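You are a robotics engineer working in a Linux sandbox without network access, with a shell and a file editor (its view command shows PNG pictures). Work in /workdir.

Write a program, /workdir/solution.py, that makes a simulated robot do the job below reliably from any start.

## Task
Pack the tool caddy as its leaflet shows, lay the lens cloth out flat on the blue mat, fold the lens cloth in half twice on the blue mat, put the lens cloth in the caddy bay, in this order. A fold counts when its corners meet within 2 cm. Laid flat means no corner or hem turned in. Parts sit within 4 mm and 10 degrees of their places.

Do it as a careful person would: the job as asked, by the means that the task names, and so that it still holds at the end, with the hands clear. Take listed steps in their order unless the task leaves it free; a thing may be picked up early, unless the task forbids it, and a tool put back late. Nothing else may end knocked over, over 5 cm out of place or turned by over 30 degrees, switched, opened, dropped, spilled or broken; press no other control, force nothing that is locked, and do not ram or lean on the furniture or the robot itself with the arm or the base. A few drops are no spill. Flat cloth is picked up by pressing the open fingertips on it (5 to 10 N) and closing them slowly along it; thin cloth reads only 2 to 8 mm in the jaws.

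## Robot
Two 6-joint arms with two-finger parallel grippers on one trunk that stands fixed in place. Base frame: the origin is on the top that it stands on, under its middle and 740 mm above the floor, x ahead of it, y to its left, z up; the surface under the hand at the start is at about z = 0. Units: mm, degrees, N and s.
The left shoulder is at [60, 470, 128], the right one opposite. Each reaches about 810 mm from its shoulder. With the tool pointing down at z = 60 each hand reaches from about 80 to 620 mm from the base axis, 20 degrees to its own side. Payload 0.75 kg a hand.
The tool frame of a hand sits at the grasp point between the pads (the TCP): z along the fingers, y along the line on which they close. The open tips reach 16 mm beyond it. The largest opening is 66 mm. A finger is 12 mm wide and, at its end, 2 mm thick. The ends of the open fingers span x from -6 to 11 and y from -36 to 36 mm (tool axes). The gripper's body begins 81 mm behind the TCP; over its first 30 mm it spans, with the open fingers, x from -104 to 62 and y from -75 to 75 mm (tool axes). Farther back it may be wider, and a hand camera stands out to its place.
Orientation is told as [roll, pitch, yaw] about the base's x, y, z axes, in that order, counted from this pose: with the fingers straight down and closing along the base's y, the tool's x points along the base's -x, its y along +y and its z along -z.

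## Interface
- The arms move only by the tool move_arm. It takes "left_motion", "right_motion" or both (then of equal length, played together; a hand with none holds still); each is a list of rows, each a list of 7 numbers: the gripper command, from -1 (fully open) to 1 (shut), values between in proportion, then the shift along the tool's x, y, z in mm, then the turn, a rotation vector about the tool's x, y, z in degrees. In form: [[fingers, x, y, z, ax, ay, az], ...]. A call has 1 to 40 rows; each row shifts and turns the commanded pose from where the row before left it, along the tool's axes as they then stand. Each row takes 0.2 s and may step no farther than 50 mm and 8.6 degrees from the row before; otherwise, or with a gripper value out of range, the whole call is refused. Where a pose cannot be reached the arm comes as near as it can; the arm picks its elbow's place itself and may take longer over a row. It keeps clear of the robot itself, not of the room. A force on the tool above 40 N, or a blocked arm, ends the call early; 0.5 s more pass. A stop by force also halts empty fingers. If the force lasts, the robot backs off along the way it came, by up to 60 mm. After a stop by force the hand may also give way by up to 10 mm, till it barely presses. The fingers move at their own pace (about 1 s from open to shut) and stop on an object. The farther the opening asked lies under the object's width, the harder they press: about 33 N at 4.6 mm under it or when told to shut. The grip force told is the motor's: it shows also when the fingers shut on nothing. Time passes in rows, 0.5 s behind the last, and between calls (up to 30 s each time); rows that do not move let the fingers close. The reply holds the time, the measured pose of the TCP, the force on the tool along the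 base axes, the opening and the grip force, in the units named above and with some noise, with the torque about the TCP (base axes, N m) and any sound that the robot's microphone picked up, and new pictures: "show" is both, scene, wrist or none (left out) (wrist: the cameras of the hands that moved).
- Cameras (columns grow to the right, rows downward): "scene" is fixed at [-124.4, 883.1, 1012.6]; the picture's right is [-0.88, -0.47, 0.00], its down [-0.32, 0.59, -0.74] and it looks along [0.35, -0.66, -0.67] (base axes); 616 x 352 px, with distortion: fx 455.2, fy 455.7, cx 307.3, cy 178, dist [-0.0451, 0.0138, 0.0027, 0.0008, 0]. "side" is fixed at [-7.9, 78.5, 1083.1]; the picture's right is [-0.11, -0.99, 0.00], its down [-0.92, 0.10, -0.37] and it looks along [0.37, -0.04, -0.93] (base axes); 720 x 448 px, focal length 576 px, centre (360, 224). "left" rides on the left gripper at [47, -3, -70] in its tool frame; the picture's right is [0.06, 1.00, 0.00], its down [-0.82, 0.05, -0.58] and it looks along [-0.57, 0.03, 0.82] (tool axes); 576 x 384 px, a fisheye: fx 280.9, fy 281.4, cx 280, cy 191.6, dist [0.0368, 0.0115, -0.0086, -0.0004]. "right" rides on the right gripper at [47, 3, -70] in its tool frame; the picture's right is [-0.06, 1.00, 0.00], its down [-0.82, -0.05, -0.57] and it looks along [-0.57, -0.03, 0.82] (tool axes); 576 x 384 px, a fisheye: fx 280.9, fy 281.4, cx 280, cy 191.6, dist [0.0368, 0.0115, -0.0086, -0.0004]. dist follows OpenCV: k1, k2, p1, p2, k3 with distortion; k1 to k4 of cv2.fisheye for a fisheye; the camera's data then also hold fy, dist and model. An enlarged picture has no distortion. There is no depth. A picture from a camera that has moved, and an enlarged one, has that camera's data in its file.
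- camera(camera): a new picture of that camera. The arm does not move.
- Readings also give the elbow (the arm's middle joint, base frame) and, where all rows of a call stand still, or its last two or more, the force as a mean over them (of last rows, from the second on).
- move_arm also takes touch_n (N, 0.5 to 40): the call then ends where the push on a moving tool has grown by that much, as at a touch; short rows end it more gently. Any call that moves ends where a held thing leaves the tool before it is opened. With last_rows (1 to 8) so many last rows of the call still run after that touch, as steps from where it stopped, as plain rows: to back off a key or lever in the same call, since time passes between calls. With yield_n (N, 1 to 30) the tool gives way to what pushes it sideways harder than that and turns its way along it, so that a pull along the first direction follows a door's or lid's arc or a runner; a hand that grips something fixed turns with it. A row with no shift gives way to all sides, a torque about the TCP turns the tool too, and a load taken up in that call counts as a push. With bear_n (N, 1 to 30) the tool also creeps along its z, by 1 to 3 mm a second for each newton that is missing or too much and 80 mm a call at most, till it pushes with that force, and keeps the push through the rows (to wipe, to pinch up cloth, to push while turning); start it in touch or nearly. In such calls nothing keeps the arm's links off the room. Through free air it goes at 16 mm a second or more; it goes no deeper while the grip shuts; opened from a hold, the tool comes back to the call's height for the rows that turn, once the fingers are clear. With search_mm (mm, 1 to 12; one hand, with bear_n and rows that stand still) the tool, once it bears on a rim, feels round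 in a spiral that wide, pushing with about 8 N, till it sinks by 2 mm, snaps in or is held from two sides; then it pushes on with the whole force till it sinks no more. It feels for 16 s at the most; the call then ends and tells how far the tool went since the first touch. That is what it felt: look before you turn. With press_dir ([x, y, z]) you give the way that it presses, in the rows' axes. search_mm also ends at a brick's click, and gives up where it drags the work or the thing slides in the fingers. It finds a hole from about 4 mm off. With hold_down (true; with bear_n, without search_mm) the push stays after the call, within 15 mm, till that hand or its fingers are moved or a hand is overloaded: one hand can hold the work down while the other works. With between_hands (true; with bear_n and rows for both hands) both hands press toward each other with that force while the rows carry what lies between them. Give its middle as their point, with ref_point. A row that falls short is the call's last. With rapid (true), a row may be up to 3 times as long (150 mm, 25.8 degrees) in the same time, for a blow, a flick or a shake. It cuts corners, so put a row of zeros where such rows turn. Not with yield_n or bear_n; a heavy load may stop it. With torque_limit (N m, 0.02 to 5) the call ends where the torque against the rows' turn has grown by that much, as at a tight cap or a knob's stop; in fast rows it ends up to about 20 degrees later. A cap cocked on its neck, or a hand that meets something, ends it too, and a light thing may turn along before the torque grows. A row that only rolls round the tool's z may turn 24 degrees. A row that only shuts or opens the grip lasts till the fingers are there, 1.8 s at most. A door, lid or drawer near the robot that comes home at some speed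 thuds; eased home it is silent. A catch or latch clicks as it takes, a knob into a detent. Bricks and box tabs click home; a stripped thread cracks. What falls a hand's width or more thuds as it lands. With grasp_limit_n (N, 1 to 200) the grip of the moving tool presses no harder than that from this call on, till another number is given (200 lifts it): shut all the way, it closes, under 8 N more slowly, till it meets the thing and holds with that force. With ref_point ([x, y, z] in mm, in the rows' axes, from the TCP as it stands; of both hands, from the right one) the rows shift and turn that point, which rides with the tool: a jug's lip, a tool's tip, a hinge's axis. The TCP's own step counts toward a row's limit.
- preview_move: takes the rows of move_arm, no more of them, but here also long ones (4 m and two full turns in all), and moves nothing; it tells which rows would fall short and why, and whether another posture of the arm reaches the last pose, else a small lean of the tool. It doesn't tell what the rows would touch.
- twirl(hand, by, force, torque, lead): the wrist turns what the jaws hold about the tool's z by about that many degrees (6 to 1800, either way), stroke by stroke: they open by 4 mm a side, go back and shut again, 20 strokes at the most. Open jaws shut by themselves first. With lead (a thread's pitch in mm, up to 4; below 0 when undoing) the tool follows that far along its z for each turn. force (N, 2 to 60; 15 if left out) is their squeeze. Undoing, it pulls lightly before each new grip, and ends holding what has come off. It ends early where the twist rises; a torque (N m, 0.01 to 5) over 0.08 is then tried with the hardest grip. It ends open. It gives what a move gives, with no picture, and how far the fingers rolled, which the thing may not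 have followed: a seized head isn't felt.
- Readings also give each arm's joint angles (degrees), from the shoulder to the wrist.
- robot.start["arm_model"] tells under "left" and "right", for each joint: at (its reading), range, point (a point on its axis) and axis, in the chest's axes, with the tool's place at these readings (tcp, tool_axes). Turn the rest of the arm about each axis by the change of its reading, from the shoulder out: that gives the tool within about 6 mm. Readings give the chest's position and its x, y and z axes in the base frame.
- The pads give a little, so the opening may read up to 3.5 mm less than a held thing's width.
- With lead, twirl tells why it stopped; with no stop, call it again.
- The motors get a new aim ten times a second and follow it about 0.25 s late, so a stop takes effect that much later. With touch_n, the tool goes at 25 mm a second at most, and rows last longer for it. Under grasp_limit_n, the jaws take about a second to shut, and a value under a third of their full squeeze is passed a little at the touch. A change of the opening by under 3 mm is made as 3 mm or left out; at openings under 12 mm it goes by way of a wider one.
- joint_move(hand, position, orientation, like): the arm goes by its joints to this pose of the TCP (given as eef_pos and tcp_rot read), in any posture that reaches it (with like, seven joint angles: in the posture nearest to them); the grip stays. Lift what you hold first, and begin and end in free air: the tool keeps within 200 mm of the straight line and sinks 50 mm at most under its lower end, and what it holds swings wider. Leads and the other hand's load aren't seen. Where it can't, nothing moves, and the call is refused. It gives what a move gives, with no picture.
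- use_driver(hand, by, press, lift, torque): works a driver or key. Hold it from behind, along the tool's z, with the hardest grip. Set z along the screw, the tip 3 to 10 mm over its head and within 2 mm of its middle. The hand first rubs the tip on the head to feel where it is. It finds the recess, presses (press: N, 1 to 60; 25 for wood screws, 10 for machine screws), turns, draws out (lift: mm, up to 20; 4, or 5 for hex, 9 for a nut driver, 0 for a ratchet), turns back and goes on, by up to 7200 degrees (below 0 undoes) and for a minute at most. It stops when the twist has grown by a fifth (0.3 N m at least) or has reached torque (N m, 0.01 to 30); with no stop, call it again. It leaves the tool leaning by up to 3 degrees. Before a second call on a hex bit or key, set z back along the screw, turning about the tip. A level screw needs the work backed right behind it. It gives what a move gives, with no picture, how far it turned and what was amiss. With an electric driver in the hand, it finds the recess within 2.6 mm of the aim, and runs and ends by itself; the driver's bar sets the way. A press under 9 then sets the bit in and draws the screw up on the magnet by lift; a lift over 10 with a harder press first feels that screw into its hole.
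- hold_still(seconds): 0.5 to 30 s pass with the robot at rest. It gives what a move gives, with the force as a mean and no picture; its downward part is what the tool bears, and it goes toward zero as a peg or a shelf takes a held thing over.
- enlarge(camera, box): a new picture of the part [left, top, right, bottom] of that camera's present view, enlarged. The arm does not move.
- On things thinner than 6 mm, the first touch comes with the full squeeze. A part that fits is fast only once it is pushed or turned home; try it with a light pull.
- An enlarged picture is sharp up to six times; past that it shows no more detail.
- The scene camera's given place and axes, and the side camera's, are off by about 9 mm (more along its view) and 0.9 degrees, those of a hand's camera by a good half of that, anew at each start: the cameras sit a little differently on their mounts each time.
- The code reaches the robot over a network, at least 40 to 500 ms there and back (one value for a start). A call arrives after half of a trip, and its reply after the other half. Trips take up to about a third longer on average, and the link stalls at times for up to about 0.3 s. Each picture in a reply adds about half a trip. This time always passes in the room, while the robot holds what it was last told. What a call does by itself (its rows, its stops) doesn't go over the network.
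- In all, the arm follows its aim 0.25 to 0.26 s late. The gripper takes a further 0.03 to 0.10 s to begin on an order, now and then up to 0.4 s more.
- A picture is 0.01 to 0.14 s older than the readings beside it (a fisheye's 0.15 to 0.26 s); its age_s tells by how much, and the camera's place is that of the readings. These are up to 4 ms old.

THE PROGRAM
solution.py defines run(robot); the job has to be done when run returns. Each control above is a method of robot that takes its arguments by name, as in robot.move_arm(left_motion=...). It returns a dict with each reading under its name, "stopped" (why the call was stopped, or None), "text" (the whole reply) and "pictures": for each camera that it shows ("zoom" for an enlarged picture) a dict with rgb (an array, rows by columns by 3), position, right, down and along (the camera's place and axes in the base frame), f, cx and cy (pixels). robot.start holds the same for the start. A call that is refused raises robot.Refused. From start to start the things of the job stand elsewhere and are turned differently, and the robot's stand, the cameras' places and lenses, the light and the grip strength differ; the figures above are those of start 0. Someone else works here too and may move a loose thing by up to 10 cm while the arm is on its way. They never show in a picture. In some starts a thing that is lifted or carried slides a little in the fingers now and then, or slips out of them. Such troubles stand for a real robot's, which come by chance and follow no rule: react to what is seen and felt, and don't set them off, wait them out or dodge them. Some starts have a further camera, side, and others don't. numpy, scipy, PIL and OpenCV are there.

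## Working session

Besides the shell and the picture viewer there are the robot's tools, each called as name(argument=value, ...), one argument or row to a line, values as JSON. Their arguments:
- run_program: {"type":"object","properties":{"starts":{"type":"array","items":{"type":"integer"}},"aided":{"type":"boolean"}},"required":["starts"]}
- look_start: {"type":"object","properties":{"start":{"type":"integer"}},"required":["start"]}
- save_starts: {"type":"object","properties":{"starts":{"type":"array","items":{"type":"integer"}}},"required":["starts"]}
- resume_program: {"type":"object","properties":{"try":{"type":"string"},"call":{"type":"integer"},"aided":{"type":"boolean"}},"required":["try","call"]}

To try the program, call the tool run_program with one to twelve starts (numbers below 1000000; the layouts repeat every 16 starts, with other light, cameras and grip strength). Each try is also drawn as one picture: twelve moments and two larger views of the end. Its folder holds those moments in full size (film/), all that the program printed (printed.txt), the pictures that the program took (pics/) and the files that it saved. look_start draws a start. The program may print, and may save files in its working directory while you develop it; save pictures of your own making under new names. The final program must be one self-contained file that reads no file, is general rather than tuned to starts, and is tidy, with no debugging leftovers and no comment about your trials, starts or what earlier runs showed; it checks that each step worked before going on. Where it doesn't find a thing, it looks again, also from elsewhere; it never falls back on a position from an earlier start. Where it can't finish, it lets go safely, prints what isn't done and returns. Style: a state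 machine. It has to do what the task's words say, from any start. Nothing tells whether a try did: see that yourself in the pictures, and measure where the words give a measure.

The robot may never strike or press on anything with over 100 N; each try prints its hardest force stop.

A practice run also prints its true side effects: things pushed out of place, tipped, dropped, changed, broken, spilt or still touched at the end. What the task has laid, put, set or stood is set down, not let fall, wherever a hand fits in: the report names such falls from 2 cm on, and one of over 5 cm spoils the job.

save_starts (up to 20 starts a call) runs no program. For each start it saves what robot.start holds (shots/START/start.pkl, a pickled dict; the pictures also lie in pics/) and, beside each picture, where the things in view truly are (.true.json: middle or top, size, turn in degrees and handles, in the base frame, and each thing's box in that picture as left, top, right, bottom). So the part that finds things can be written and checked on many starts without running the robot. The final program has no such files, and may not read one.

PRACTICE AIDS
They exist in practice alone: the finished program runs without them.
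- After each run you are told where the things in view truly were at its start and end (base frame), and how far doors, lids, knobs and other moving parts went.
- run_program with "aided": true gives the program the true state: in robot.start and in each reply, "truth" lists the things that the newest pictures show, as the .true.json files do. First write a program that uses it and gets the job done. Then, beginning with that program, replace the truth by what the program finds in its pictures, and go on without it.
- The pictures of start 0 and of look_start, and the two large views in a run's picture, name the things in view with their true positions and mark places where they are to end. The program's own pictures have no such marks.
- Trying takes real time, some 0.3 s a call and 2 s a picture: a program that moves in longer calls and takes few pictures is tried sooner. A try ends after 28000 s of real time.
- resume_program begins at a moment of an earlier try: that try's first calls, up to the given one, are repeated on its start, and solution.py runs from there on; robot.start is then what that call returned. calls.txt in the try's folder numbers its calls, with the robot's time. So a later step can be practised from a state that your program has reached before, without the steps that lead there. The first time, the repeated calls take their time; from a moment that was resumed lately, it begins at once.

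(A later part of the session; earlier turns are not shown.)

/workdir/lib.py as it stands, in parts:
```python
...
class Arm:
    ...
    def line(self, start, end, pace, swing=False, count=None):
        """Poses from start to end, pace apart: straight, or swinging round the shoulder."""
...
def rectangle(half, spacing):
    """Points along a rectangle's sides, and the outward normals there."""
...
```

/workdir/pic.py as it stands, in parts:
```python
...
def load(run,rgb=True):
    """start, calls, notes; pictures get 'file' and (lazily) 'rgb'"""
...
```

```bash
cd /workdir && cat src/c_robot.py
```

```text
# ---------------------------------------------------------------- the robot

UPPER_ARM, FOREARM, HAND_LENGTH, ELBOW_OFFSET = 305.9, 300.0, 199.7, 11.22
JOINT_LOW = np.array([-170.0, -100.0, 15.0, -80.0, 8.0, -168.0])
JOINT_HIGH = np.array([170.0, 68.0, 172.0, 80.0, 123.0, 168.0])
WIDEST = 66.0
CAMERA_PLACE = np.array([47.0, 0.0, -70.0])

# A finger in tool axes, with y counted outward from its gripping face.
TIP = np.array([3.9, 0.0, 15.0])
TIP_NEAR, TIP_FAR = np.array([8.86, 1.62, 15.0]), np.array([-1.03, -0.1, 15.0])
RISE_NEAR, RISE_FAR = np.array([0.2, 0.446, -1.0]), np.array([-0.363, 0.103, -1.0])
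FINGER = [
    Solid([(near[0] if a else far[0], near[1] if b else far[1], near[2])
           for near, far in ((TIP_NEAR + d * RISE_NEAR, TIP_FAR + d * RISE_FAR) for d in (0, 80))
           for a in (0, 1) for b in (0, 1)]),
    Solid(np.vstack([grid((-20, 19), (6, 27), (-35,)), grid((-26, 29), (7, 33), (-47,)),
                     grid((-30, 29), (9, 40), (-65,)), grid((-30, 20), (9, 42), (-81,))])),
]
# The rest of the hand: the fingers' rail, the block on its back, the camera and the wrist.
HAND_BOXES = (((-25, 25), (-75, 75), (-108, -81)), ((-104, -20), (-27, 27), (-135, -81)),
              ((30, 62), (-17, 17), (-100, -64)), ((-32, 32), (-36, 36), (-215, -100)))
HAND = [block(*box, spacing=500) for box in HAND_BOXES]
HAND_POINTS = np.vstack([grid(*(np.linspace(a, b, int((b - a) / 15) + 2) for a, b in box)) for box in HAND_BOXES])


def finger_frames(opening):
    return [frame((0, sign * opening / 2, 0), np.diag([1.0, sign, 1.0])) for sign in (-1, 1)]


def hand_points(tool, opening):
    """Points all over a hand at a pose."""
    fingers = [apply(place, solid.points[::2]) for place in finger_frames(opening) for solid in FINGER]
    return apply(tool, np.vstack(fingers + [HAND_POINTS]))


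def hand_solids(tool, opening):
    fingers = [solid.placed(tool @ place) for place in finger_frames(opening) for solid in FINGER]
    return fingers + [solid.placed(tool) for solid in HAND]


def gaze(target, distance, yaw, ahead=0.0, aside=0.0, slant=42.0):
    """Tool pose from which the hand's camera sees a target, slant degrees off the fingers' line.

    The fingers lean by ahead toward where the camera looks, and by aside to the left of that.
    """
    rotation = hand_pose((0, 0, 0), yaw, about_z(yaw) @ (ahead, aside, 0))[:3, :3]
    sight = about_y(-slant)[:, 2]
    return frame(target - rotation @ (distance * sight + CAMERA_PLACE), rotation)


def forward(shoulder, joints, lengths=(UPPER_ARM, FOREARM)):
    """Tool pose at the six joint angles, from the waist to the wrist's twist."""
    waist = about_z(joints[0])
    forearm = waist @ about_y(joints[1] + joints[2])
    hand = forearm @ about_z(joints[3]) @ about_y(joints[4]) @ about_z(joints[5])
    elbow = shoulder + lengths[0] * (waist @ about_y(joints[1] + ELBOW_OFFSET))[:, 2]
    return frame(elbow + lengths[1] * forearm[:, 2] + HAND_LENGTH * hand[:, 2], hand)


def backward(shoulder, pose, lengths=(UPPER_ARM, FOREARM)):
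    """Joint angles for a tool pose, elbow up. Out of reach, the arm is stretched toward it."""
    wrist = pose[:3, 3] - HAND_LENGTH * pose[:3, 2] - shoulder
    reach = np.linalg.norm(wrist)
    slope = np.degrees(np.arctan2(np.hypot(wrist[0], wrist[1]), wrist[2]))
    upper, fore = (np.degrees(np.arccos(np.clip((a * a + reach ** 2 - b * b) / (2 * a * reach), -1, 1)))
                   for a, b in (lengths, lengths[::-1]))
    hand = (about_z(heading(wrist)) @ about_y(slope + fore)).T @ pose[:3, :3]
    return np.array([heading(wrist), slope - upper - ELBOW_OFFSET, upper + fore + ELBOW_OFFSET,
                     heading(hand[:, 2]), tilt_of(hand), heading((-hand[2, 0], hand[2, 1]))])


def loads(joints):
    """Rough torque of the arm's own weight on each joint, in N m."""
    upper, fore = np.radians([joints[1] + ELBOW_OFFSET, joints[1] + joints[2]])
    roll, pitch = np.radians(joints[3:5])
    hand = np.sin(fore) * np.cos(pitch) + np.cos(fore) * np.cos(roll) * np.sin(pitch)
    elbow = 3.5 * np.sin(fore) + 0.7 * hand
    on_pitch = np.sin(fore) * np.cos(roll) * np.cos(pitch) + np.cos(fore) * np.sin(pitch)
    on_roll = -np.sin(fore) * np.sin(roll) * np.sin(pitch)
    return np.array([0, elbow + 6.3 * np.sin(upper), elbow, 0.7 * on_roll, 0.7 * on_pitch, 0])


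class Calibration:
    """Kalman filter over what the readings leave out, and over the places of caddy and mat.

    An arm's errors are its joint offsets, the shift and tilt of its foot, the shift and turn of
    its camera's mount, the sag of its joints under load, and the lengths of its two links.
    """

    ARM_GUESS = np.r_[np.zeros(20), -0.45, -0.48, 0.0, 0.4, 1.0]
    ARM_SPREAD = np.r_[1.0, 0.7, 0.7, 2.5, 2.5, 3.0, 5, 5, 2, 0.3, 0.3, 5, 5, 5, 0.45, 0.45, 0.45,
                       0.001, 0.05, 0.1, 0.3, 0.3, 0.001, 1.0, 1.0]
    WOBBLE = np.array([0.4, 0.4, 0.4, 0.1, 0.1, 0.1])

    def __init__(self, start):
        size = len(self.ARM_SPREAD)
        self.part = {"right": slice(0, size), "left": slice(size, 2 * size),
                     "caddy": slice(2 * size, 2 * size + 3), "mat": slice(2 * size + 3, 2 * size + 6)}
        self.state = np.r_[self.ARM_GUESS, self.ARM_GUESS, np.zeros(6)]
        self.covariance = np.diag(np.r_[self.ARM_SPREAD, self.ARM_SPREAD, np.ones(6)] ** 2)
        self.shoulder, self.mount = {}, {}
        for side in ("left", "right"):
            self.shoulder[side] = np.add(start["arm_model"][side]["point"][1], start["chest position"])
            data = start["pictures"][side]
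            axes = Rotation.from_matrix(np.c_[data["right"], data["down"], data["along"]])
            self.mount[side] = inverse(read_pose(start, side)) @ frame(data["position"], axes.as_matrix())

    def _arm(self, side, state=None):
        errors = (self.state if state is None else state)[self.part[side]]
        foot = frame(self.shoulder[side] + errors[6:9], turn(np.r_[errors[9:11], 0]))
        return errors[:6], errors[17:23], foot, errors[23:25] + (UPPER_ARM, FOREARM)

    def tool(self, side, joints, state=None):
        """Where the tool truly is when the joints read so."""
        offsets, sag, foot, lengths = self._arm(side, state)
        return foot @ forward(0.0, joints + offsets + sag * loads(joints + offsets), lengths)

    def joints(self, side, tool):
        """What the joints must read for the tool to truly be at a pose."""
        offsets, sag, foot, lengths = self._arm(side)
        joints = backward(0.0, inverse(foot) @ tool, lengths)
        return joints - sag * loads(joints) - offsets

    def camera_in_tool(self, side, state=None):
        errors = (self.state if state is None else state)[self.part[side]]
        return frame(self.mount[side][:3, 3] + errors[11:14], turn(errors[14:17]) @ self.mount[side][:3, :3])

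    def place(self, name, state=None):
        return upright(*(self.state if state is None else state)[self.part[name]])

    def put(self, name, pose, spread=(12.0, 12.0, 3.0)):
        """Forgets where a thing was and takes it to be near a pose."""
        part = self.part[name]
        self.state[part] = pose[0, 3], pose[1, 3], yaw_of(pose)
        self.covariance[part, :] = self.covariance[:, part] = 0
        self.covariance[part, part] = np.diag(np.square(spread))

    def refresh(self, picture):
        picture.tool = self.tool(picture.side, picture.joints)
        picture.camera = picture.tool @ self.camera_in_tool(picture.side)

    def expect(self, picture, thing):
        """Expected pose of a thing in a picture, its covariance, and its slopes to the state.

        The thing is "caddy", "mat", "fingers", or a pose that is taken as exact.
        """
        self.refresh(picture)

        def seen(state, wobble=np.zeros(6)):
            mount = self.camera_in_tool(picture.side, state)
            if isinstance(thing, str) and thing == "fingers":
                return inverse(mount @ step(0.1 * wobble))
            target = self.place(thing, state) if isinstance(thing, str) else thing
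            return inverse(self.tool(picture.side, picture.joints, state) @ step(wobble) @ mount) @ target

        now = seen(self.state)
        slopes = np.stack([step_between(now, seen(self.state + 0.01 * axis)) / 0.01
                           for axis in np.eye(len(self.state))], 1)
        noise = np.stack([step_between(now, seen(self.state, axis)) for axis in np.diag(self.WOBBLE)], 1)
        return picture.camera @ now, slopes @ self.covariance @ slopes.T + noise @ noise.T, slopes

    def learn(self, fit, spread, slopes):
        gain = self.covariance @ slopes.T @ np.linalg.inv(spread)
        self.state = self.state + gain @ fit.change
        self.covariance = self.covariance - gain @ (spread - fit.spread) @ gain.T


def read_pose(reply, side):
    rotation = Rotation.from_euler("xyz", reply[side + "_tcp_rot"], degrees=True).as_matrix()
    return frame(reply[side + "_eef_pos"], rotation @ POINTING_DOWN)


class Friction:
    """How far each joint's command must lead it to move it, either way. Learnt on the go."""

    BASE = np.array([[-0.11, -0.68, -0.2, -0.1, -0.22, -0.1], [0.11, 0.26, 0.08, 0.1, 0.24, 0.1]])
    PER_LOAD = np.array([[0, -0.25, -0.18, 0, 0, 0], [0, -0.07, 0.0, 0, 0, 0]])

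    def __init__(self):
        self.learnt = np.zeros((2, 6))

    def lead(self, joints, ways):
        """Leads for joints that turn down (-1), rest (0) or turn up (1)."""
        down, up = self.BASE + self.PER_LOAD * loads(joints) + self.learnt
        return (up + down) / 2 + ways * np.maximum(up - down, 0) / 2

    def learn(self, wanted, reached, ways):
        for row, way in enumerate((-1, 1)):
            self.learnt[row] += 0.2 * (ways == way) * np.clip(wanted - reached, -0.4, 0.4)
        self.learnt = np.clip(self.learnt, -1.2, 1.2)


class Arm:
    """One arm, moved in true poses."""

    def __init__(self, robot, calibration, side):
        self.robot, self.calibration, self.side = robot, calibration, side
        self.shoulder = calibration.shoulder[side]
        self.friction = Friction()
        self.grip = -1.0
        self.read(robot.start)
        self.lose_aim()

    def read(self, reply):
        self.joints = backward(self.shoulder, read_pose(reply, self.side))
        self.opening = reply[self.side + "_grip_width"]
        self.squeeze = reply[self.side + "_grip_force"]
        self.force = np.array(reply.get(self.side + "_mean force") or reply[self.side + "_force"])

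    @property
    def pose(self):
        return self.calibration.tool(self.side, self.joints)

    @property
    def tip(self):
        return apply(self.pose, TIP)

    @property
    def solids(self):
        return hand_solids(self.pose, self.opening)

    def reaches(self, pose):
        joints = self.calibration.joints(self.side, pose)
        return bool((joints >= JOINT_LOW).all() and (joints <= JOINT_HIGH).all())

    def set_opening(self, width):
        self.grip = float(np.clip(1 - 2 * width / WIDEST, -1, 1))

    def lose_aim(self):
        """After a stop, the arm's command is only known to be near where the arm is."""
        self.aim, self.lost = self.joints.copy(), True

    def reset_aim(self):
        """Gives the arm a known command again."""
        aim = self.joints + self.friction.lead(self.joints, 0)
        pose = forward(self.shoulder, aim)
        angles = Rotation.from_matrix(pose[:3, :3] @ POINTING_DOWN).as_euler("xyz", degrees=True)
        try:
            reply = self.robot.joint_move(hand=self.side, position=pose[:3, 3].tolist(), orientation=angles.tolist())
        except self.robot.Refused:
            return
        self.read(reply)
        self.aim, self.lost = aim, bool(reply["stopped"])

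    def _polar(self, pose):
        """Bearing, radius, height, lean and twist of a pose, as seen from the shoulder."""
        offset = pose[:3, 3] - self.shoulder
        hand = about_z(-heading(offset)) @ pose[:3, :3]
        axis = np.cross(-UP, hand[:, 2])
        lean = unit(axis) * np.degrees(np.arctan2(np.linalg.norm(axis), -hand[2, 2]))
        twist = yaw_of(POINTING_DOWN @ turn(-lean) @ hand)
        twist += 360 * round((self.calibration.joints(self.side, pose)[5] - twist) / 360)
        return np.r_[heading(offset), np.hypot(*offset[:2]), offset[2], lean, twist]

    def line(self, start, end, pace, swing=False, count=None):
        """Poses from start to end, pace apart: straight, or swinging round the shoulder."""
        a, b = self._polar(start), self._polar(end)
        length = max(np.linalg.norm(end[:3, 3] - start[:3, 3]), swing * abs(b[0] - a[0]) * 5)
        turning = np.linalg.norm(b[3:] - a[3:]) + abs(b[0] - a[0]) * swing
        poses = []
        for share in np.linspace(0, 1, (count or int(max(length / pace, turning / 7)) + 1) + 1)[1:]:
            c = a + share * (b - a)
            position = self.shoulder + about_z(c[0]) @ (c[1], 0, c[2])
            if not swing:
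                position = start[:3, 3] + share * (end[:3, 3] - start[:3, 3])
            bearing = about_z(heading(position - self.shoulder))
            poses.append(frame(position, bearing @ turn(c[3:6]) @ POINTING_DOWN @ about_z(c[6])))
        return poses

    def through(self, poses, pace, swing=False):
        corners = [self.pose] + list(poses)
        return [pose for a, b in zip(corners, corners[1:]) for pose in self.line(a, b, pace, swing)]

    @property
    def stiffness(self):
        """Force in N with which the tool presses for each mm that it is sent into the table."""
        return min(5.0, 3.5e5 / np.sum((self.pose[:2, 3] - self.shoulder[:2]) ** 2))

    def aims(self, poses, relax=True):
        """Joint commands that lead the arm along the poses; relaxed, it ends without any lead."""
        anchor, ways, aims = self.joints.copy(), np.zeros(6), []
        for pose in poses:
            joints = np.clip(self.calibration.joints(self.side, pose), JOINT_LOW - 2, JOINT_HIGH + 2)
            turning = np.abs(joints - anchor) > 0.04
            ways = np.where(turning, np.sign(joints - anchor), ways)
            anchor = np.where(turning, joints, anchor)
            aims.append(joints + self.friction.lead(joints, ways))
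        self.wanted = joints, ways
        return aims + [aims[-1]] * 2 + [joints + self.friction.lead(joints, 0 if relax else ways)]

    def row(self, start, end):
        return step_between(forward(self.shoulder, start), forward(self.shoulder, end))

    def picture(self, reply):
        tool = self.pose
        return Picture(reply["pictures"][self.side], self.side, self.joints, self.opening, tool,
                       tool @ self.calibration.camera_in_tool(self.side))


class Body:
    """Both arms, and the calls that move them."""

    def __init__(self, robot):
        self.robot = robot
        self.calibration = Calibration(robot.start)
        self.left, self.right = (Arm(robot, self.calibration, side) for side in ("left", "right"))
        self.reply = robot.start

    def play(self, aims, look=False, grips=None, **options):
        """Plays joint commands, a list for each arm, together. Tells whether they ran through."""
        count = max(map(len, aims.values()))
        rows = {arm: [] for arm in aims}
        last = {arm: arm.aim for arm in aims}
        for index in range(count):
            goal = {arm: path[min(index, len(path) - 1)] for arm, path in aims.items()}
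            sizes = [np.linalg.norm(arm.row(last[arm], goal[arm]).reshape(2, 3), axis=1) for arm in aims]
            pieces = int(np.max(np.array(sizes) / (45.0, 8.0))) + 1
            for arm in aims:
                if grips and arm in grips:
                    arm.grip = float(grips[arm][min(index, len(grips[arm]) - 1)])
                path = np.linspace(last[arm], goal[arm], pieces + 1)
                rows[arm] += [[arm.grip] + arm.row(a, b).round(5).tolist() for a, b in zip(path, path[1:])]
            last = goal
        total = len(next(iter(rows.values())))
        for first in range(0, total, 40):
            call = {arm.side + "_motion": rows[arm][first:first + 40] for arm in aims}
            if look and first + 40 >= total:
                call["show"] = "wrist"
            self.take(self.robot.move_arm(**call, **options))
            if self.reply["stopped"] or "out of reach" in self.reply["text"]:
                for arm in aims:
                    arm.lose_aim()
                return False
        for arm in aims:
            arm.aim = last[arm]
        return True

    def take(self, reply):
        self.reply = reply
        self.left.read(reply)
        self.right.read(reply)

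    def follow(self, paths, look=False, free=True, **options):
        """Leads each arm along its poses. In free air, the outcome teaches it its friction."""
        for arm in paths:
            if free and arm.lost:
                arm.reset_aim()
        done = self.play({arm: arm.aims(poses, free) for arm, poses in paths.items()}, look, **options)
        for arm in paths:
            if done and free and not arm.lost:
                arm.friction.learn(arm.wanted[0], arm.joints, arm.wanted[1])
        return done

    def move(self, arm, *poses, pace=25.0, swing=False, **options):
        return self.follow({arm: arm.through(poses, pace, swing)}, **options)

    def settle(self, arm, pose, across=0.5, along=1.0, angle=0.4, tries=6):
        """Corrects the tool's pose in small moves until it is as close as asked."""
        for _ in range(tries + 1):
            shift = pose[:3, 3] - arm.pose[:3, 3]
            twist = np.linalg.norm(step_between(arm.pose, pose)[3:])
            if np.hypot(*shift[:2]) < across and abs(shift[2]) < along and twist < angle:
                return True
            if not self.move(arm, pose, pace=8):
                break
        return False

    def wait(self, arm, rows=1, **options):
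        return self.play({arm: [arm.aim] * rows}, **options)

    def look(self, arm):
        """A picture from the arm's camera, with the arm at rest."""
        while arm.side not in self.reply.get("pictures", ()) or self.reply is self.robot.start:
            self.wait(arm, look=True)
        picture = arm.picture(self.reply)
        self.reply = {**self.reply, "pictures": {name: data for name, data in self.reply["pictures"].items()
                                                 if name != arm.side}}
        return picture
```

```bash
cd /workdir && cat src/d_fixtures.py src/e_workplace.py; cat pic.py crops.py calls.py build.py; ls runs | tail; cat runs/016*/printed.txt
```

```text
# ---------------------------------------------------------------- caddy, mat and fingers

# The caddy's axes: x from its middle toward the bay, y to the left, z up from the top it stands on.
FOAM_TOP, POCKET_FLOOR, RIM_TOP = 24.2, 12.6, 27.0
CADDY_HALF = np.array([178.0, 106.0])
BAY_MIDDLE, BAY_HALF, BAY_FLOOR = np.array([90.0, 0.0]), np.array([82.0, 100.0]), 7.0
MAT_HALF, MAT_TOP = 155.0, 2.0


@dataclass
class Pocket:
    middle: tuple
    size: tuple             # one number if round
    colour: str = ""

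    def __post_init__(self):
        if len(self.size) == 1:
            angles = np.radians(np.arange(0, 360, 9))
            normals = np.c_[np.cos(angles), np.sin(angles)]
            outline = normals * (self.size[0] - 0.2) / 2
        else:
            outline, normals = rectangle((np.array(self.size) - 0.2) / 2, 3.5)
        self.outline = np.c_[outline + self.middle, np.full(len(outline), FOAM_TOP)]
        self.normals = np.c_[normals, np.zeros(len(normals))]

    def holds(self, points, margin):
        offset = np.abs(points[:, :2] - self.middle)
        if len(self.size) == 1:
            return np.hypot(*offset.T) < self.size[0] / 2 - margin
        return (offset < np.array(self.size) / 2 - margin).all(1)

    def edges(self, eye, blur):
        """The rim, and the foot of the far wall, where the two are farther apart than blur."""
        sight = eye - self.outline
        wall = -(sight * self.normals).sum(1) / sight[:, 2] * (FOAM_TOP - POCKET_FLOOR)
        foot = self.outline - (FOAM_TOP - POCKET_FLOOR) * UP
        exit_points = foot + (eye - foot) * (FOAM_TOP - POCKET_FLOOR) / (eye[2] - POCKET_FLOOR)
        rim_seen = (wall <= 0) | (wall > blur)
        foot_seen = (wall > blur) & self.holds(exit_points, blur / 2)
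        tangents = np.cross(UP, self.normals)
        return (np.vstack([self.outline[rim_seen], foot[foot_seen]]),
                np.vstack([tangents[rim_seen], tangents[foot_seen]]))


def rectangle(half, spacing):
    """Points along a rectangle's sides, and the outward normals there."""
    points, normals = [], []
    for axis, sign in itertools.product((0, 1), (-1, 1)):
        reach = half[1 - axis] - 0.6 * spacing
        for along in np.linspace(-reach, reach, int(2 * reach / spacing) + 1):
            points.append(np.roll((sign * half[axis], along), axis))
            normals.append(np.roll((sign, 0.0), axis))
    return np.array(points), np.array(normals)


def level(points, height):
    return np.c_[np.asarray(points, float)[:, :2], np.full(len(points), float(height))]


POCKETS = {
    "black spool": Pocket((-29.3, -77.4), (34,)),
    "red spool": Pocket((-29.3, -29.25), (34,), "red"),
    "tip cleaner": Pocket((-29.3, 20.85), (40,)),
    "solder spool": Pocket((-29.3, 74.95), (42,), "blue"),
    "multimeter": Pocket((-97.6, 52.05), (52, 86), "yellow"),
    "left battery": Pocket((-97.6, -10.15), (28, 19), "orange"),
    "right battery": Pocket((-97.6, -41.3), (28, 19), "orange"),
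    "flux bottle": Pocket((-97.6, -79.3), (30,)),
    "solder pump": Pocket((-152.85, 22.9), (23, 142.2), "green"),
    "tip pack": Pocket((-152.85, -77.35), (26, 30), "purple"),
}


def caddy_edges(eye, filled=()):
    """Edges of the empty pockets, and where the foam meets the caddy's walls."""
    blur = max(0.013 * eye[2], 1.2)
    parts = [pocket.edges(eye, blur) for name, pocket in POCKETS.items() if name not in filled]
    points, normals = rectangle((88.1, 102.4), 6.0)
    points = level(points + (-85.75, 0), FOAM_TOP)
    facing = ((eye - points)[:, :2] * normals).sum(1) < 0
    clear_of_corners = (points[:, 0] > -165) | (np.abs(points[:, 1]) < 93)
    seen = facing & clear_of_corners & (normals[:, 0] < 0.5)
    parts.append((points[seen], np.cross(UP, level(normals[seen], 0))))
    return tuple(np.vstack(arrays) for arrays in zip(*parts))


def caddy_marks(picture, blur):
    """Marks for the caddy's orange rim and bay, its grey foam and its coloured pockets."""
    maps = {name: picture.colour(name) for name in HUES}
    orange = blurred(maps["orange"], blur)
    rim, normals = rectangle(CADDY_HALF - 2, 14.0)
    divider = grid((4,), span(90, 15))
    marks = [(level(np.vstack([rim, divider]), RIM_TOP - 1), orange, 3.0),
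             (level(grid(span(60, 30), span(80, 40)) + BAY_MIDDLE, BAY_FLOOR), orange, 1.0),
             (level(rim + 14 * normals, 5), orange, -1.0),
             (level(grid((-5, -62, -133), span(90, 20)), FOAM_TOP), blurred(sum(maps.values()), blur), -1.5)]
    for pocket in POCKETS.values():
        if pocket.colour:
            inner = pocket.middle + 0.6 * (pocket.outline[::4, :2] - pocket.middle)
            marks.append((level(inner, FOAM_TOP - 4), blurred(maps[pocket.colour], blur), 0.5))
    return marks


def mat_edges(eye):
    points, normals = rectangle((MAT_HALF, MAT_HALF), 8.0)
    return level(points, MAT_TOP - 0.3), np.cross(UP, level(normals, 0))


def mat_marks(picture, blur):
    blue = blurred(picture.colour("blue"), blur)
    points, normals = rectangle((MAT_HALF, MAT_HALF), 14.0)
    return [(level(points - 5 * normals, MAT_TOP), blue, 1.0), (level(points + 5 * normals, MAT_TOP), blue, -1.0)]


def finger_outline(opening):
    """Points on the fingers' outlines as the hand's camera sees them, tangents and normals."""
    tip = TIP_NEAR * (1, 0, 1) - TIP_FAR * (1, 0, 1)
    lines = ((TIP_NEAR, RISE_NEAR, np.linspace(2, 24, 23), (1, 0.5, 0.6)),
             (TIP_FAR, RISE_FAR, np.linspace(2, 34, 25), (0, -1, 0)),
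             (TIP_FAR, tip / 10, np.linspace(2, 8, 7), (0, -1, 0)))
    rows = [((corner + d * way + (0, opening / 2, 0)) * flip, unit(way) * flip, unit(normal) * flip)
            for corner, way, distances, normal in lines for d in distances
            for flip in np.array([(1, -1, 1), (1, 1, 1)])]
    return np.swapaxes(rows, 0, 1)


def top_view(picture, image, low, high, cell, height=0.0):
    """An image laid on the level at a height, indexed by x and y, and where it could be seen."""
    xs, ys = (np.arange(low[axis], high[axis], cell) for axis in (0, 1))
    points = level(grid(xs, ys), height)
    values = sample(image, picture.project(points))
    return values.reshape((len(xs), len(ys)) + image.shape[2:]), picture.shows(points).reshape(len(xs), len(ys))


def find_flat(picture, marks, yaws, cell=6.0):
    """Likeliest upright pose of a large marked thing anywhere in front of the robot."""
    low, high, size = np.array([-150.0, -900.0]), np.array([950.0, 900.0]), int(230 / cell)
    views = []
    for points, image, weight in marks:
        view, seen = top_view(picture, image, low, high, cell, points[:, 2].mean())
        views.append(np.where(seen, view, 0.4).astype(np.float32))
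    best = (-np.inf, None)
    for yaw in yaws:
        total = 0
        for (points, _, weight), view in zip(marks, views):
            kernel = np.zeros((2 * size + 1, 2 * size + 1), np.float32)
            cells = np.round((points @ about_z(yaw).T)[:, :2] / cell).astype(int) + size
            np.add.at(kernel, tuple(cells.T), weight / len(points))
            total = total + cv2.matchTemplate(view, kernel, cv2.TM_CCORR)
        place = np.unravel_index(total.argmax(), total.shape)
        if total[place] > best[0]:
            best = (total[place], upright(*(low + (np.array(place) + size) * cell), yaw))
    return best[1]


class Locator:
    """Finds the caddy, the mat and the fingers in pictures, and calibrates the arms by them."""

    def __init__(self, calibration):
        self.calibration = calibration

    def _track(self, picture, name, edges, marks, masked, least):
        expected, spread, slopes = self.calibration.expect(picture, name)
        vagueness = np.sqrt(np.trace(spread[:3, :3]))
        start = expected
        if vagueness > 3:
            start, _ = search(picture, expected, spread, marks(picture, 4.0), rounds=3)
            start, _ = search(picture, start, spread / 16, marks(picture, 1.5), rounds=3)
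        fit = fit_edges(picture, edges, expected, spread, start, (8, 6, 4, 3, 2, 2), masked)
        surprise = fit.change @ np.linalg.solve(spread, fit.change)
        self.last = fit, surprise
        if fit.matches < least or fit.share < 0.65 or surprise > 60:
            return None
        self.calibration.learn(fit, spread, slopes)
        picture.tool, picture.camera = (self.calibration.place(name) @ inverse(fit.pose) @ pose
                                        for pose in (picture.tool, picture.camera))
        return fit

    def caddy(self, picture, filled=(), hidden=None):
        """Fits the caddy. On success the picture's poses become exact with regard to it."""
        def masked(points):
            return ~picture.shows(points) | (hidden(points) if hidden else False)

        return self._track(picture, "caddy", lambda eye: caddy_edges(eye, filled), caddy_marks, masked, 50)

    def mat(self, picture, hidden=None):
        caddy = self.calibration.place("caddy")
        body = Solid(apply(caddy, grid(*zip(-CADDY_HALF, CADDY_HALF), (0, RIM_TOP))), spacing=500)

        def masked(points):
            return (~picture.shows(points) | body.hides(picture.camera[:3, 3], points, 3)
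                    | (hidden(points) if hidden else False))

        return self._track(picture, "mat", mat_edges, mat_marks, masked, 25)

    def find_caddy(self, picture, filled=(), hidden=None):
        self.calibration.refresh(picture)
        self.calibration.put("caddy", find_flat(picture, caddy_marks(picture, 3.0), np.arange(-180, 180, 7.5)))
        return self.caddy(picture, filled, hidden)

    def find_mat(self, picture):
        self.calibration.refresh(picture)
        marks = mat_marks(picture, 3.0)
        marks.append((level(grid(span(120, 30), span(120, 30)), MAT_TOP), marks[0][1], 1.0))
        self.calibration.put("mat", find_flat(picture, marks, np.arange(-45, 45, 5.0)))
        return self.mat(picture)

    def fingers(self, picture):
        """Fits the fingers' outline, seen against the mat, to place the camera on its mount."""
        expected, spread, slopes = self.calibration.expect(picture, "fingers")
        points, tangents, normals = finger_outline(picture.opening)
        blue = picture.colour("blue") * ramp(picture.value, 45, 70)
        start = expected
        for blur, gap, share in ((6, 2.5, 1), (2, 1.0, 1 / 25)):
            image = blurred(blue, blur)
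            start, score = search(picture, start, spread * share,
                                  [(points + gap * normals, image, 1.0), (points - gap * normals, image, -1.0)])
        fit = fit_edges(picture, lambda eye: (points, tangents), expected, spread, start)
        self.last = fit, score
        if fit.share < 0.7:
            return None
        self.calibration.learn(fit, spread, slopes)
        return fit


# ---------------------------------------------------------------- getting ready

class Workplace(Body):
    """The robot at its table: it finds caddy and mat there, and calibrates its arms by them."""

    TRAVEL = 130.0          # the tool passes over everything on the table at this height
    CADDY_VIEWS = ((260, 100, -10, 10), (260, -20, -10, -10), (260, 60, 5, -15), (220, 140, -25, 0),
                   (220, -60, -20, 0), (200, 10, -25, 15))
    MAT_VIEWS = ((380, -40, -20, 0), (330, -100, -15, 10), (330, 20, -15, -10), (300, -60, 0, -15),
                 (300, -140, -25, 0))

    def __init__(self, robot):
        super().__init__(robot)
        self.locator = Locator(self.calibration)

    @property
    def caddy(self):
        return self.calibration.place("caddy")

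    @property
    def mat(self):
        return self.calibration.place("mat")

    def travel(self, arm, pose, look=False, pace=40.0, height=TRAVEL):
        """Swings the hand to a pose, over the things on the table."""
        ends = [raised(end, max(0.0, height - end[2, 3])) for end in (arm.pose, pose)]
        path = arm.line(arm.pose, ends[0], pace / 2) + arm.line(*ends, pace, swing=True)
        return self.follow({arm: path + arm.line(ends[1], pose, pace / 2)}, look)

    def park(self, arm):
        self.travel(arm, hand_pose(arm.shoulder * (1, 0.92, 0) + (240, 0, 210), 0))

    def view(self, arm, pose):
        self.travel(arm, pose, look=True, height=min(self.TRAVEL, max(pose[2, 3], arm.pose[2, 3])))
        return self.look(arm)

    def views(self, arm, poses):
        """Pictures from those of the poses that the arm reaches."""
        return (self.view(arm, pose) for pose in poses if arm.reaches(pose))

    def calibrate_right(self):
        arm = self.right
        sweep = [gaze((330, y, 20), 400, yaw, -15) for y, yaw in ((-140, 50), (-20, 70), (-330, 15), (-140, 100))]
        if not any(self.locator.find_caddy(picture) for picture in self.views(arm, sweep)):
            raise Failed("the caddy was not found")
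        pockets = apply(self.caddy, (-85, 0, 20))
        fits = [self.locator.caddy(picture)
                for picture in self.views(arm, [gaze(pockets, *view) for view in self.CADDY_VIEWS])]
        sweep = [gaze((370, y, 0), 420, yaw, -5) for y, yaw in ((140, 70), (200, 90), (40, 50))]
        if not any(self.locator.find_mat(picture) for picture in self.views(arm, sweep)):
            raise Failed("the mat was not found")
        for picture in self.views(arm, [gaze(self.mat[:3, 3], 330, 50, -10)]):
            self.locator.mat(picture)
        if sum(map(bool, fits)) < 3 or not self.find_fingers(arm):
            raise Failed("the right arm could not be calibrated")

    def calibrate_left(self):
        poses = [gaze(self.mat[:3, 3], *view) for view in self.MAT_VIEWS]
        fits = [self.locator.mat(picture) for picture in self.views(self.left, poses)]
        if sum(map(bool, fits)) < 3 or not self.find_fingers(self.left):
            raise Failed("the left arm could not be calibrated")

    def find_fingers(self, arm):
        """Looks at the fingers against the mat."""
        bearing = heading(self.mat[:3, 3] - arm.shoulder)
        spot = self.mat[:3, 3] - about_z(bearing) @ (60, 0, 0)
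        poses = [gaze(spot, 200, bearing, ahead, slant=34) for ahead in range(0, 31, 5)]
        pose = next(filter(arm.reaches, poses), poses[-1])
        fits = []
        for width in (24, WIDEST):
            arm.set_opening(width)
            self.travel(arm, pose, height=pose[2, 3])
            self.wait(arm, 4, look=True)
            fits.append(self.locator.fingers(self.look(arm)))
        return any(fits)

    def get_ready(self):
        self.park(self.left)
        self.calibrate_right()
        self.park(self.right)
        self.calibrate_left()
        self.park(self.left)
import sys,glob,pickle,os,cv2,numpy as np
def load(run,rgb=True):
    """start, calls, notes; pictures get 'file' and (lazily) 'rgb'"""
    d=run if os.path.isdir(run) else 'runs/'+run
    st,calls,notes=pickle.load(open(d+'/log.pkl','rb'))
    files={}
    for f in sorted(glob.glob(d+'/pics/*.png'),key=lambda f:int(os.path.basename(f).split('_')[0])):
        n,cam=os.path.basename(f)[:-4].split('_',1); files.setdefault(cam,[]).append(f)
    need={}
    for c in calls:
        for cam,p in c[2]['pictures'].items(): need.setdefault(cam,[]).append(p)
    for cam,ps in need.items():
        for p,f in zip(ps,files[cam][-len(ps):]): p['file']=f
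    return st,calls,notes
def rgb(p):
    if not isinstance(p['rgb'],np.ndarray): p['rgb']=cv2.imread(p['file'])[...,::-1].copy()
    return p['rgb']
def sheet(ims,out,cols,width,labels=None):
    cell=width//cols; rs=[cv2.resize(i,(cell,int(i.shape[0]*cell/i.shape[1])),interpolation=cv2.INTER_AREA if cell<i.shape[1] else cv2.INTER_CUBIC) for i in ims]
    rows=[]
    for k in range(0,len(rs),cols):
        h=max(i.shape[0] for i in rs[k:k+cols]); row=np.zeros((h,cell*cols,3),np.uint8)
        for j,i in enumerate(rs[k:k+cols]):
            row[:i.shape[0],j*cell:(j+1)*cell]=i
            if labels: cv2.putText(row,str(labels[k+j]),(j*cell+4,14),0,0.5,(255,0,255),1)
        rows.append(row)
    cv2.imwrite(out,np.vstack(rows)[...,::-1])
if __name__=='__main__':   # pic.py run cols width sel...   sel: N | A-B | cam:A-B
    out='tmp/a.png'
    if os.path.exists(out): os.remove(out)
    st,calls,notes=load(sys.argv[1]); ims=[];lab=[]
    for s in sys.argv[4:]:
        cam,_,s=s.rpartition(':'); a,_,b=s.partition('-')
        for n in range(int(a),min(int(b or a),len(calls))+1):
            for c,p in calls[n-1][2]['pictures'].items():
                if not cam or c in cam.split(','): ims.append(rgb(p)); lab.append(f'{n} {c}')
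    print(len(ims),'pictures'); sheet(ims,out,int(sys.argv[2]),int(sys.argv[3]),lab)
"""crops.py out cols width run:cam:A-B ... : crops round the yellow cloth"""
import sys,pic,cv2,numpy as np
def crop(im,pad=22):
    hsv=cv2.cvtColor(im,cv2.COLOR_RGB2HSV); m=((hsv[...,0]>19)&(hsv[...,0]<33)&(hsv[...,1]>110)).astype(np.uint8)
    n,l,s,c=cv2.connectedComponentsWithStats(cv2.dilate(m,np.ones((9,9))))
    if n<2: return im
    k=1+s[1:,4].argmax(); x,y,w,h=s[k,:4]; S=max(w,h)+2*pad; cx,cy=x+w//2,y+h//2
    im=cv2.copyMakeBorder(im,500,500,500,500,0); return im[cy+500-S//2:cy+500+S//2,cx+500-S//2:cx+500+S//2]
if __name__=='__main__':
    ims=[];lab=[]
    for a in sys.argv[4:]:
        run,cam,rng=a.split(':'); st,calls,notes=pic.load(run)
        for r in rng.split(','):
          lo,_,hi=r.partition('-')
          for n in range(int(lo),min(int(hi or lo),len(calls))+1):
            for c,p in calls[n-1][2]['pictures'].items():
                if c in cam.split(','): ims.append(crop(pic.rgb(p))); lab.append(f'{run[9:]}:{n}')
    pic.sheet(ims,sys.argv[1],int(sys.argv[2]),int(sys.argv[3]),lab)
import sys,pic,pickle
from lib import *
np.set_printoptions(suppress=True,precision=1,linewidth=200)
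st,calls,notes=pic.load(sys.argv[1]); a,b=map(int,sys.argv[2].split('-'))
sn=[n for n in notes if n[1]=='snap']
cal=Calibration.__new__(Calibration); cal.__dict__.update(pickle.loads(sn[0][2])['cal'])
for n in range(a,min(b,len(calls))+1):
    name,kw,r=calls[n-1]
    if 'left_eef_pos' not in r: continue
    out=f"{n} {name} t={r['time_s']}"
    for s in ('left','right'):
        if s+'_motion' in kw or kw.get('hand')==s:
            T=cal.tool(s,backward(cal.shoulder[s],read_pose(r,s)))
            out+=f" | {s[0]}{len(kw.get(s+'_motion',()))} tip{apply(T,TIP)} z{T[:3,2].round(2).tolist()} F{np.array(r[s+'_force'])} o{r[s+'_grip_width']}"
    print(out,(r['stopped'] or '')[:60])
import sys,glob,pickle,base64
s=''.join(open(f).read() for f in sorted(glob.glob('/workdir/src/*.py')))
open('/workdir/lib.py','w').write(s)
for f in sys.argv[1:]:
    if '@' in f:   # run@call : embed the snapshot taken at that call
        run,call=f.split('@'); notes=pickle.load(open(f'/workdir/runs/{run}/log.pkl','rb'))[2]
        blob=[n[2] for n in notes if n[1]=='snap' and n[0]==int(call)][-1]
        s+='\n\nSNAP=%r\n'%base64.b64encode(blob)
    else: s+='\n\n'+open(f).read()
open('/workdir/solution.py','w').write(s)
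compile(s,'solution.py','exec')
014_start5
014_start6
014_start8
015_start0
015_start1
015_start3
015_start5
015_start6
015_start8
016_start8
 [1] 477,242,5 466,1,3 481,0,4 479,240,8 0.53 16
TEST 0 5.8 1.8
 [8] 461,240,34 466,2,3 489,0,3 463,235,45 0.51 55
TEST 1 1.8 1.8
 [18] 493,238,4 464,4,3 503,19,3 507,221,8 0.5 42
TEST 2 9.8 1.8
 [29] 493,239,4 464,4,3 502,24,3 520,229,7 0.46 42
TEST 3 2.7 1.8
 [39] 494,239,4 464,4,3 502,23,3 493,243,6 0.45 39
TEST 4 2.9 2.6
 [49] 485,249,6 459,6,3 502,23,3 510,241,6 0.46 42
 [51] 426,208,63 459,6,3 502,23,3 444,189,70 0.36 70
 [57] 387,68,12 460,6,3 507,18,3 433,27,28 0.23 39
```

```bash
cd /workdir && python3 crops.py tmp/b.png 4 1400 016_start8:zoom:1-57 && python3 pic.py 016_start8 5 1700 left:5-8 left:14-18 left:44-56
```

```text
12 pictures
```

View /workdir/tmp/b.png

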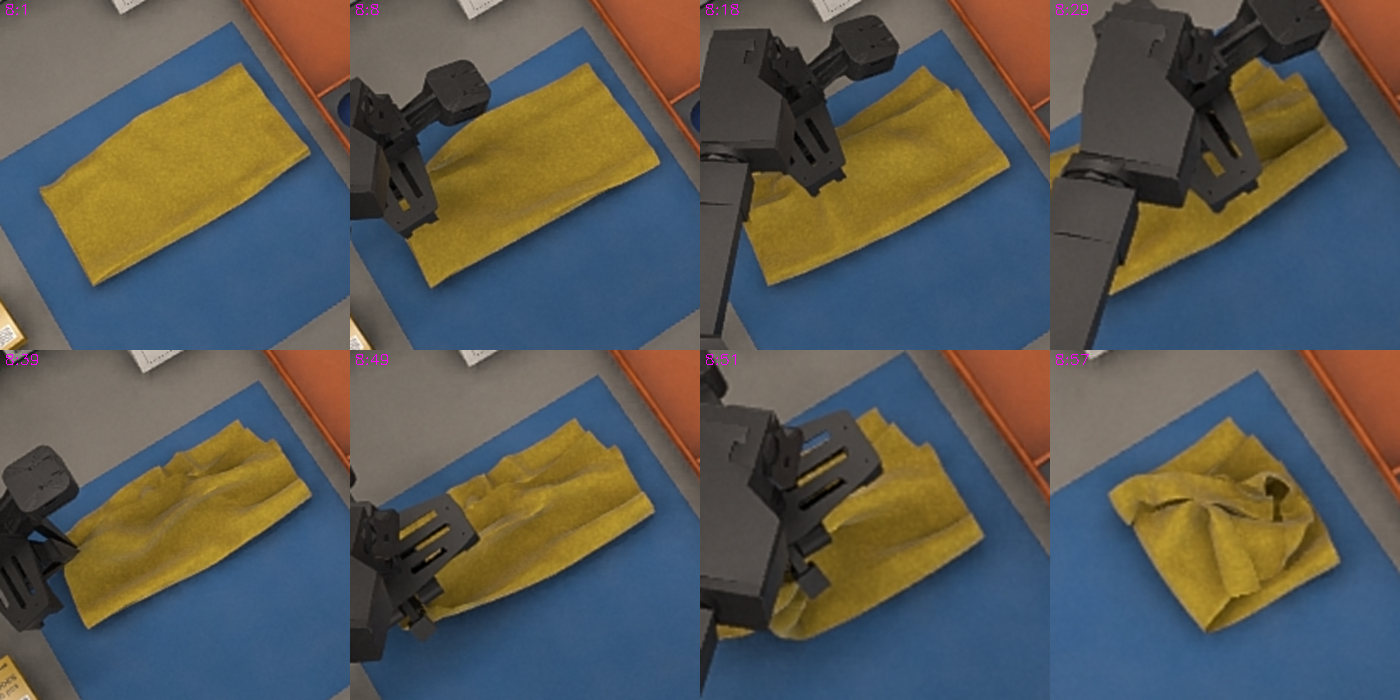

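View /workdir/tmp/a.png

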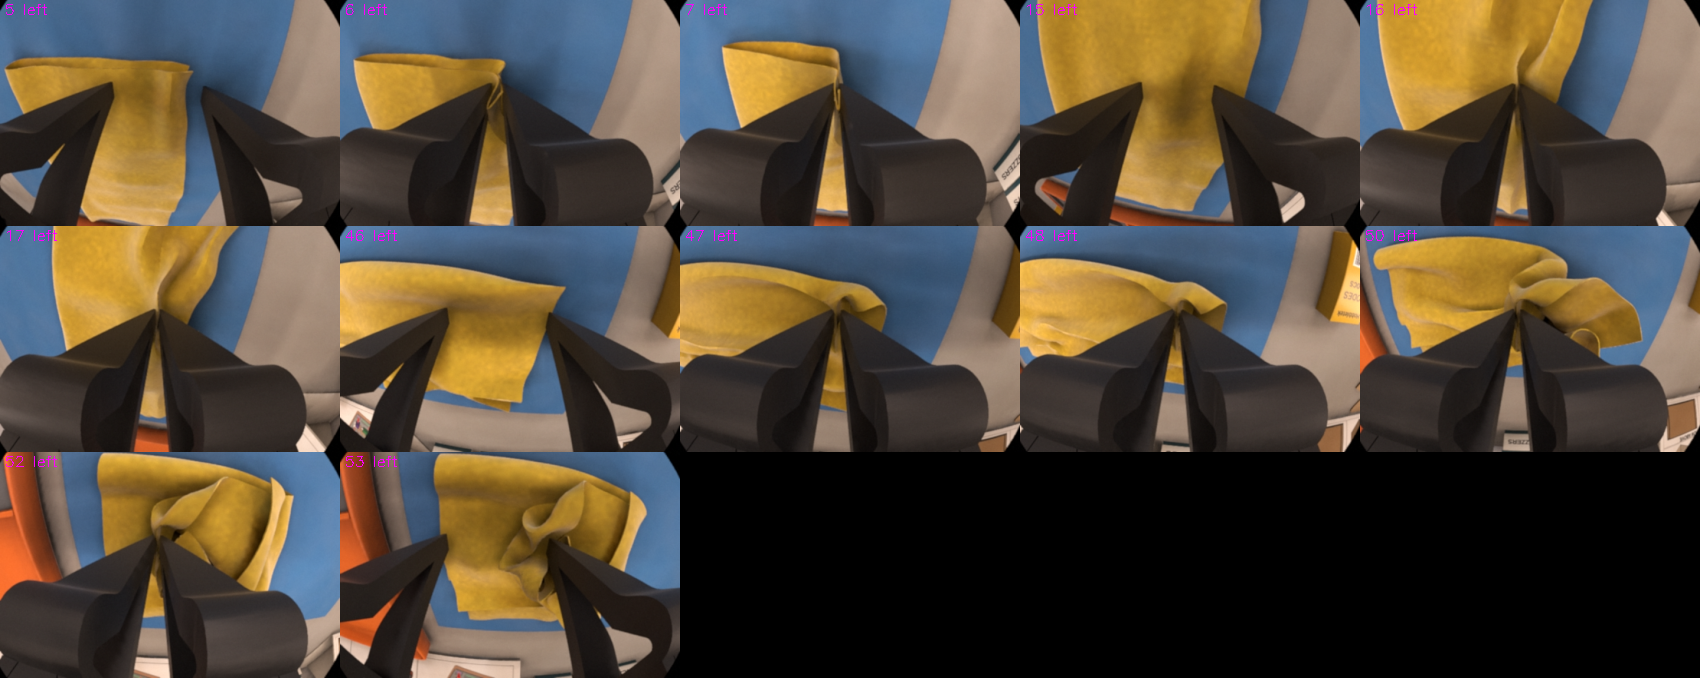

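```bash
cd /workdir && ls shots/0 shots/0/pics && python3 - <<'E'
import json,glob,numpy as np,cv2
im=np.full((900,1500,3),255,np.uint8)
seen=None
for s in range(16):
    T={}
    for f in glob.glob(f'shots/{s}/pics/*.true.json'):
        d=json.load(open(f)); d=d if isinstance(d,list) else d.get('things',d)
        for t in d: T[(t['name'],tuple(np.round(t.get('middle',t.get('top',[0,0,0])))))]=t
    if s==0:
        for k,t in T.items(): print({a:b for a,b in t.items() if a not in('box',)})
E
```

```text
shots/0:
pics
start.pkl

shots/0/pics:
000_left.json
000_left.png
000_left.true.json
000_right.json
000_right.png
000_right.true.json
000_scene.json
000_scene.png
000_scene.true.json
000_side.json
000_side.png
000_side.true.json
{'name': 'solder pump', 'centre': [511.0, -397.0, 11.0], 'size': [140.0, 21.0, 21.0], 'yaw': 91.0, 'tilt': 0, 'foot_top_z': [0.0, 21.0]}
{'name': 'tip pack', 'centre': [489.0, -264.0, 17.0], 'size': [28.0, 24.0, 34.0], 'yaw': 170.0, 'tilt': 0, 'foot_top_z': [0.0, 34.0]}
{'name': 'pocket multimeter', 'centre': [224.0, -276.0, 15.0], 'size': [84.0, 50.0, 29.0], 'yaw': -86.0, 'tilt': 0, 'foot_top_z': [0.0, 29.0]}
{'name': 'meter battery', 'centre': [322.0, -268.0, 24.0], 'size': [17.0, 26.0, 48.0], 'yaw': 44.0, 'tilt': 0, 'foot_top_z': [0.0, 48.0]}
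{'name': 'flux bottle', 'centre': [621.0, -468.0, 39.0], 'size': [28.0, 28.0, 78.0], 'yaw': 178.0, 'tilt': 0, 'foot_top_z': [0.0, 78.0]}
{'name': 'solder spool', 'centre': [91.0, -232.0, 15.0], 'size': [40.0, 40.0, 30.0], 'yaw': -4.0, 'tilt': 0, 'foot_top_z': [0.0, 30.0]}
{'name': 'tip cleaner', 'centre': [152.0, -346.0, 14.0], 'size': [38.0, 38.0, 28.0], 'yaw': 83.0, 'tilt': 0, 'foot_top_z': [0.0, 28.0]}
{'name': 'wire spool', 'centre': [547.0, -254.0, 17.0], 'size': [32.0, 32.0, 34.0], 'yaw': -142.0, 'tilt': 0, 'foot_top_z': [0.0, 34.0]}
{'name': 'lens cloth', 'centre': [325.0, -440.0, 11.0], 'corners': [[203.0, -391.0, 1.0], [212.0, -504.0, 1.0], [451.0, -471.0, 1.0], [439.0, -394.0, 1.0]], 'top_z': 40.0, 'own_corners': [[203.0, -391.0, 1.0], [212.0, -504.0, 1.0], [451.0, -471.0, 1.0], [439.0, -394.0, 1.0]], 'lies_open': 0.42}
{'name': 'blue mat', 'top': [370.0, 190.0, 2.0], 'size': [310.0, 310.0], 'yaw': -90.0}
{'name': 'caddy bay', 'top': [482.0, -90.0, 7.0], 'size': [200.0, 164.0], 'yaw': -90.0}
{'name': 'diode box', 'centre': [380.0, 395.0, 11.0], 'size': [36.0, 62.0, 21.0], 'yaw': -86.0, 'tilt': 0, 'foot_top_z': [0.0, 21.0]}
{'name': 'brown mailer right inner wall', 'centre': [320.0, 478.0, 2.0], 'handles': [[320.0, 458.0, 2.0]], 'moves': 'turns', 'axis': [-1.0, 0.0, 0.0], 'pivot': [320.0, 507.0, 2.0], 'now': 0.0, 'shut_open': [90.0, 0.0]}
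{'name': 'brown mailer right back ear', 'centre': [402.0, 551.0, 2.0], 'handles': [[398.0, 533.0, 2.0]], 'moves': 'turns', 'axis': [-1.0, 0.0, 0.0], 'pivot': [404.0, 575.0, 2.0], 'now': 0.0, 'shut_open': [90.0, 0.0]}
```

```bash
cd /workdir && cat > lay.py <<'E'
import json,glob,numpy as np,cv2,pickle
PARTS=('solder pump','tip pack','pocket multimeter','meter battery','flux bottle','solder spool','tip cleaner','wire spool')
def things(s):
    T={}
    for f in glob.glob(f'/workdir/shots/{s}/pics/*.true.json'):
        d=json.load(open(f)); d=d if isinstance(d,list) else d.get('things',d)
        for t in d: T[(t['name'],tuple(np.round(t.get('centre',t.get('top',[0,0,0])))))]=t
    return list(T.values())
if __name__=='__main__':
    tiles=[]
    for s in range(16):
        im=np.full((400,400,3),255,np.uint8); P=lambda p:(int(-p[1]*0.5+40),int(385-p[0]*0.5))
        T=things(s); cy=[t for t in T if t['name']=='caddy bay'][0]['top'][1]
        cv2.rectangle(im,P((214,cy+106)),P((570,cy-106)),(0,140,255),1); cv2.rectangle(im,P((588,cy+235)),P((740,cy-192)),(150,150,150),1)
        cv2.circle(im,P((60,-470)),300,(200,200,200)); cv2.circle(im,P((60,-470)),25,(0,0,0)); cv2.line(im,P((-50,cy-468)),P((775,cy-468)),(0,0,0))
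        n=0
        for t in T:
            if t['name'] in PARTS:
                n+=1; c=t['centre']; a=np.radians(t['yaw']); R=np.array([[np.cos(a),-np.sin(a)],[np.sin(a),np.cos(a)]])
                pts=[P(R@(np.array(t['size'][:2])/2*q)+c[:2]) for q in((1,1),(1,-1),(-1,-1),(-1,1))]
                col={'solder pump':(0,160,0),'tip pack':(160,0,160),'pocket multimeter':(0,200,220),'meter battery':(0,100,255),'flux bottle':(0,0,255),'solder spool':(255,0,0),'tip cleaner':(120,120,120),'wire spool':(0,0,0)}[t['name']]
                if t['size'][0]==t['size'][1]: cv2.circle(im,P(c),int(t['size'][0]/4),col,-1)
                else: cv2.fillPoly(im,[np.array(pts)],col)
            if t['name']=='lens cloth': cv2.polylines(im,[np.array([P(p) for p in t['own_corners']])],True,(0,190,190),2)
        cv2.putText(im,f'{s} n={n} cy={cy}',(4,14),0,0.5,(0,0,0)); cv2.rectangle(im,(0,0),(399,399),(0,0,0)); tiles.append(im)
    cv2.imwrite('tmp/a.png',np.vstack([np.hstack(tiles[k:k+4]) for k in range(0,16,4)]))
E
python3 lay.py
```

```text
(no output)
```

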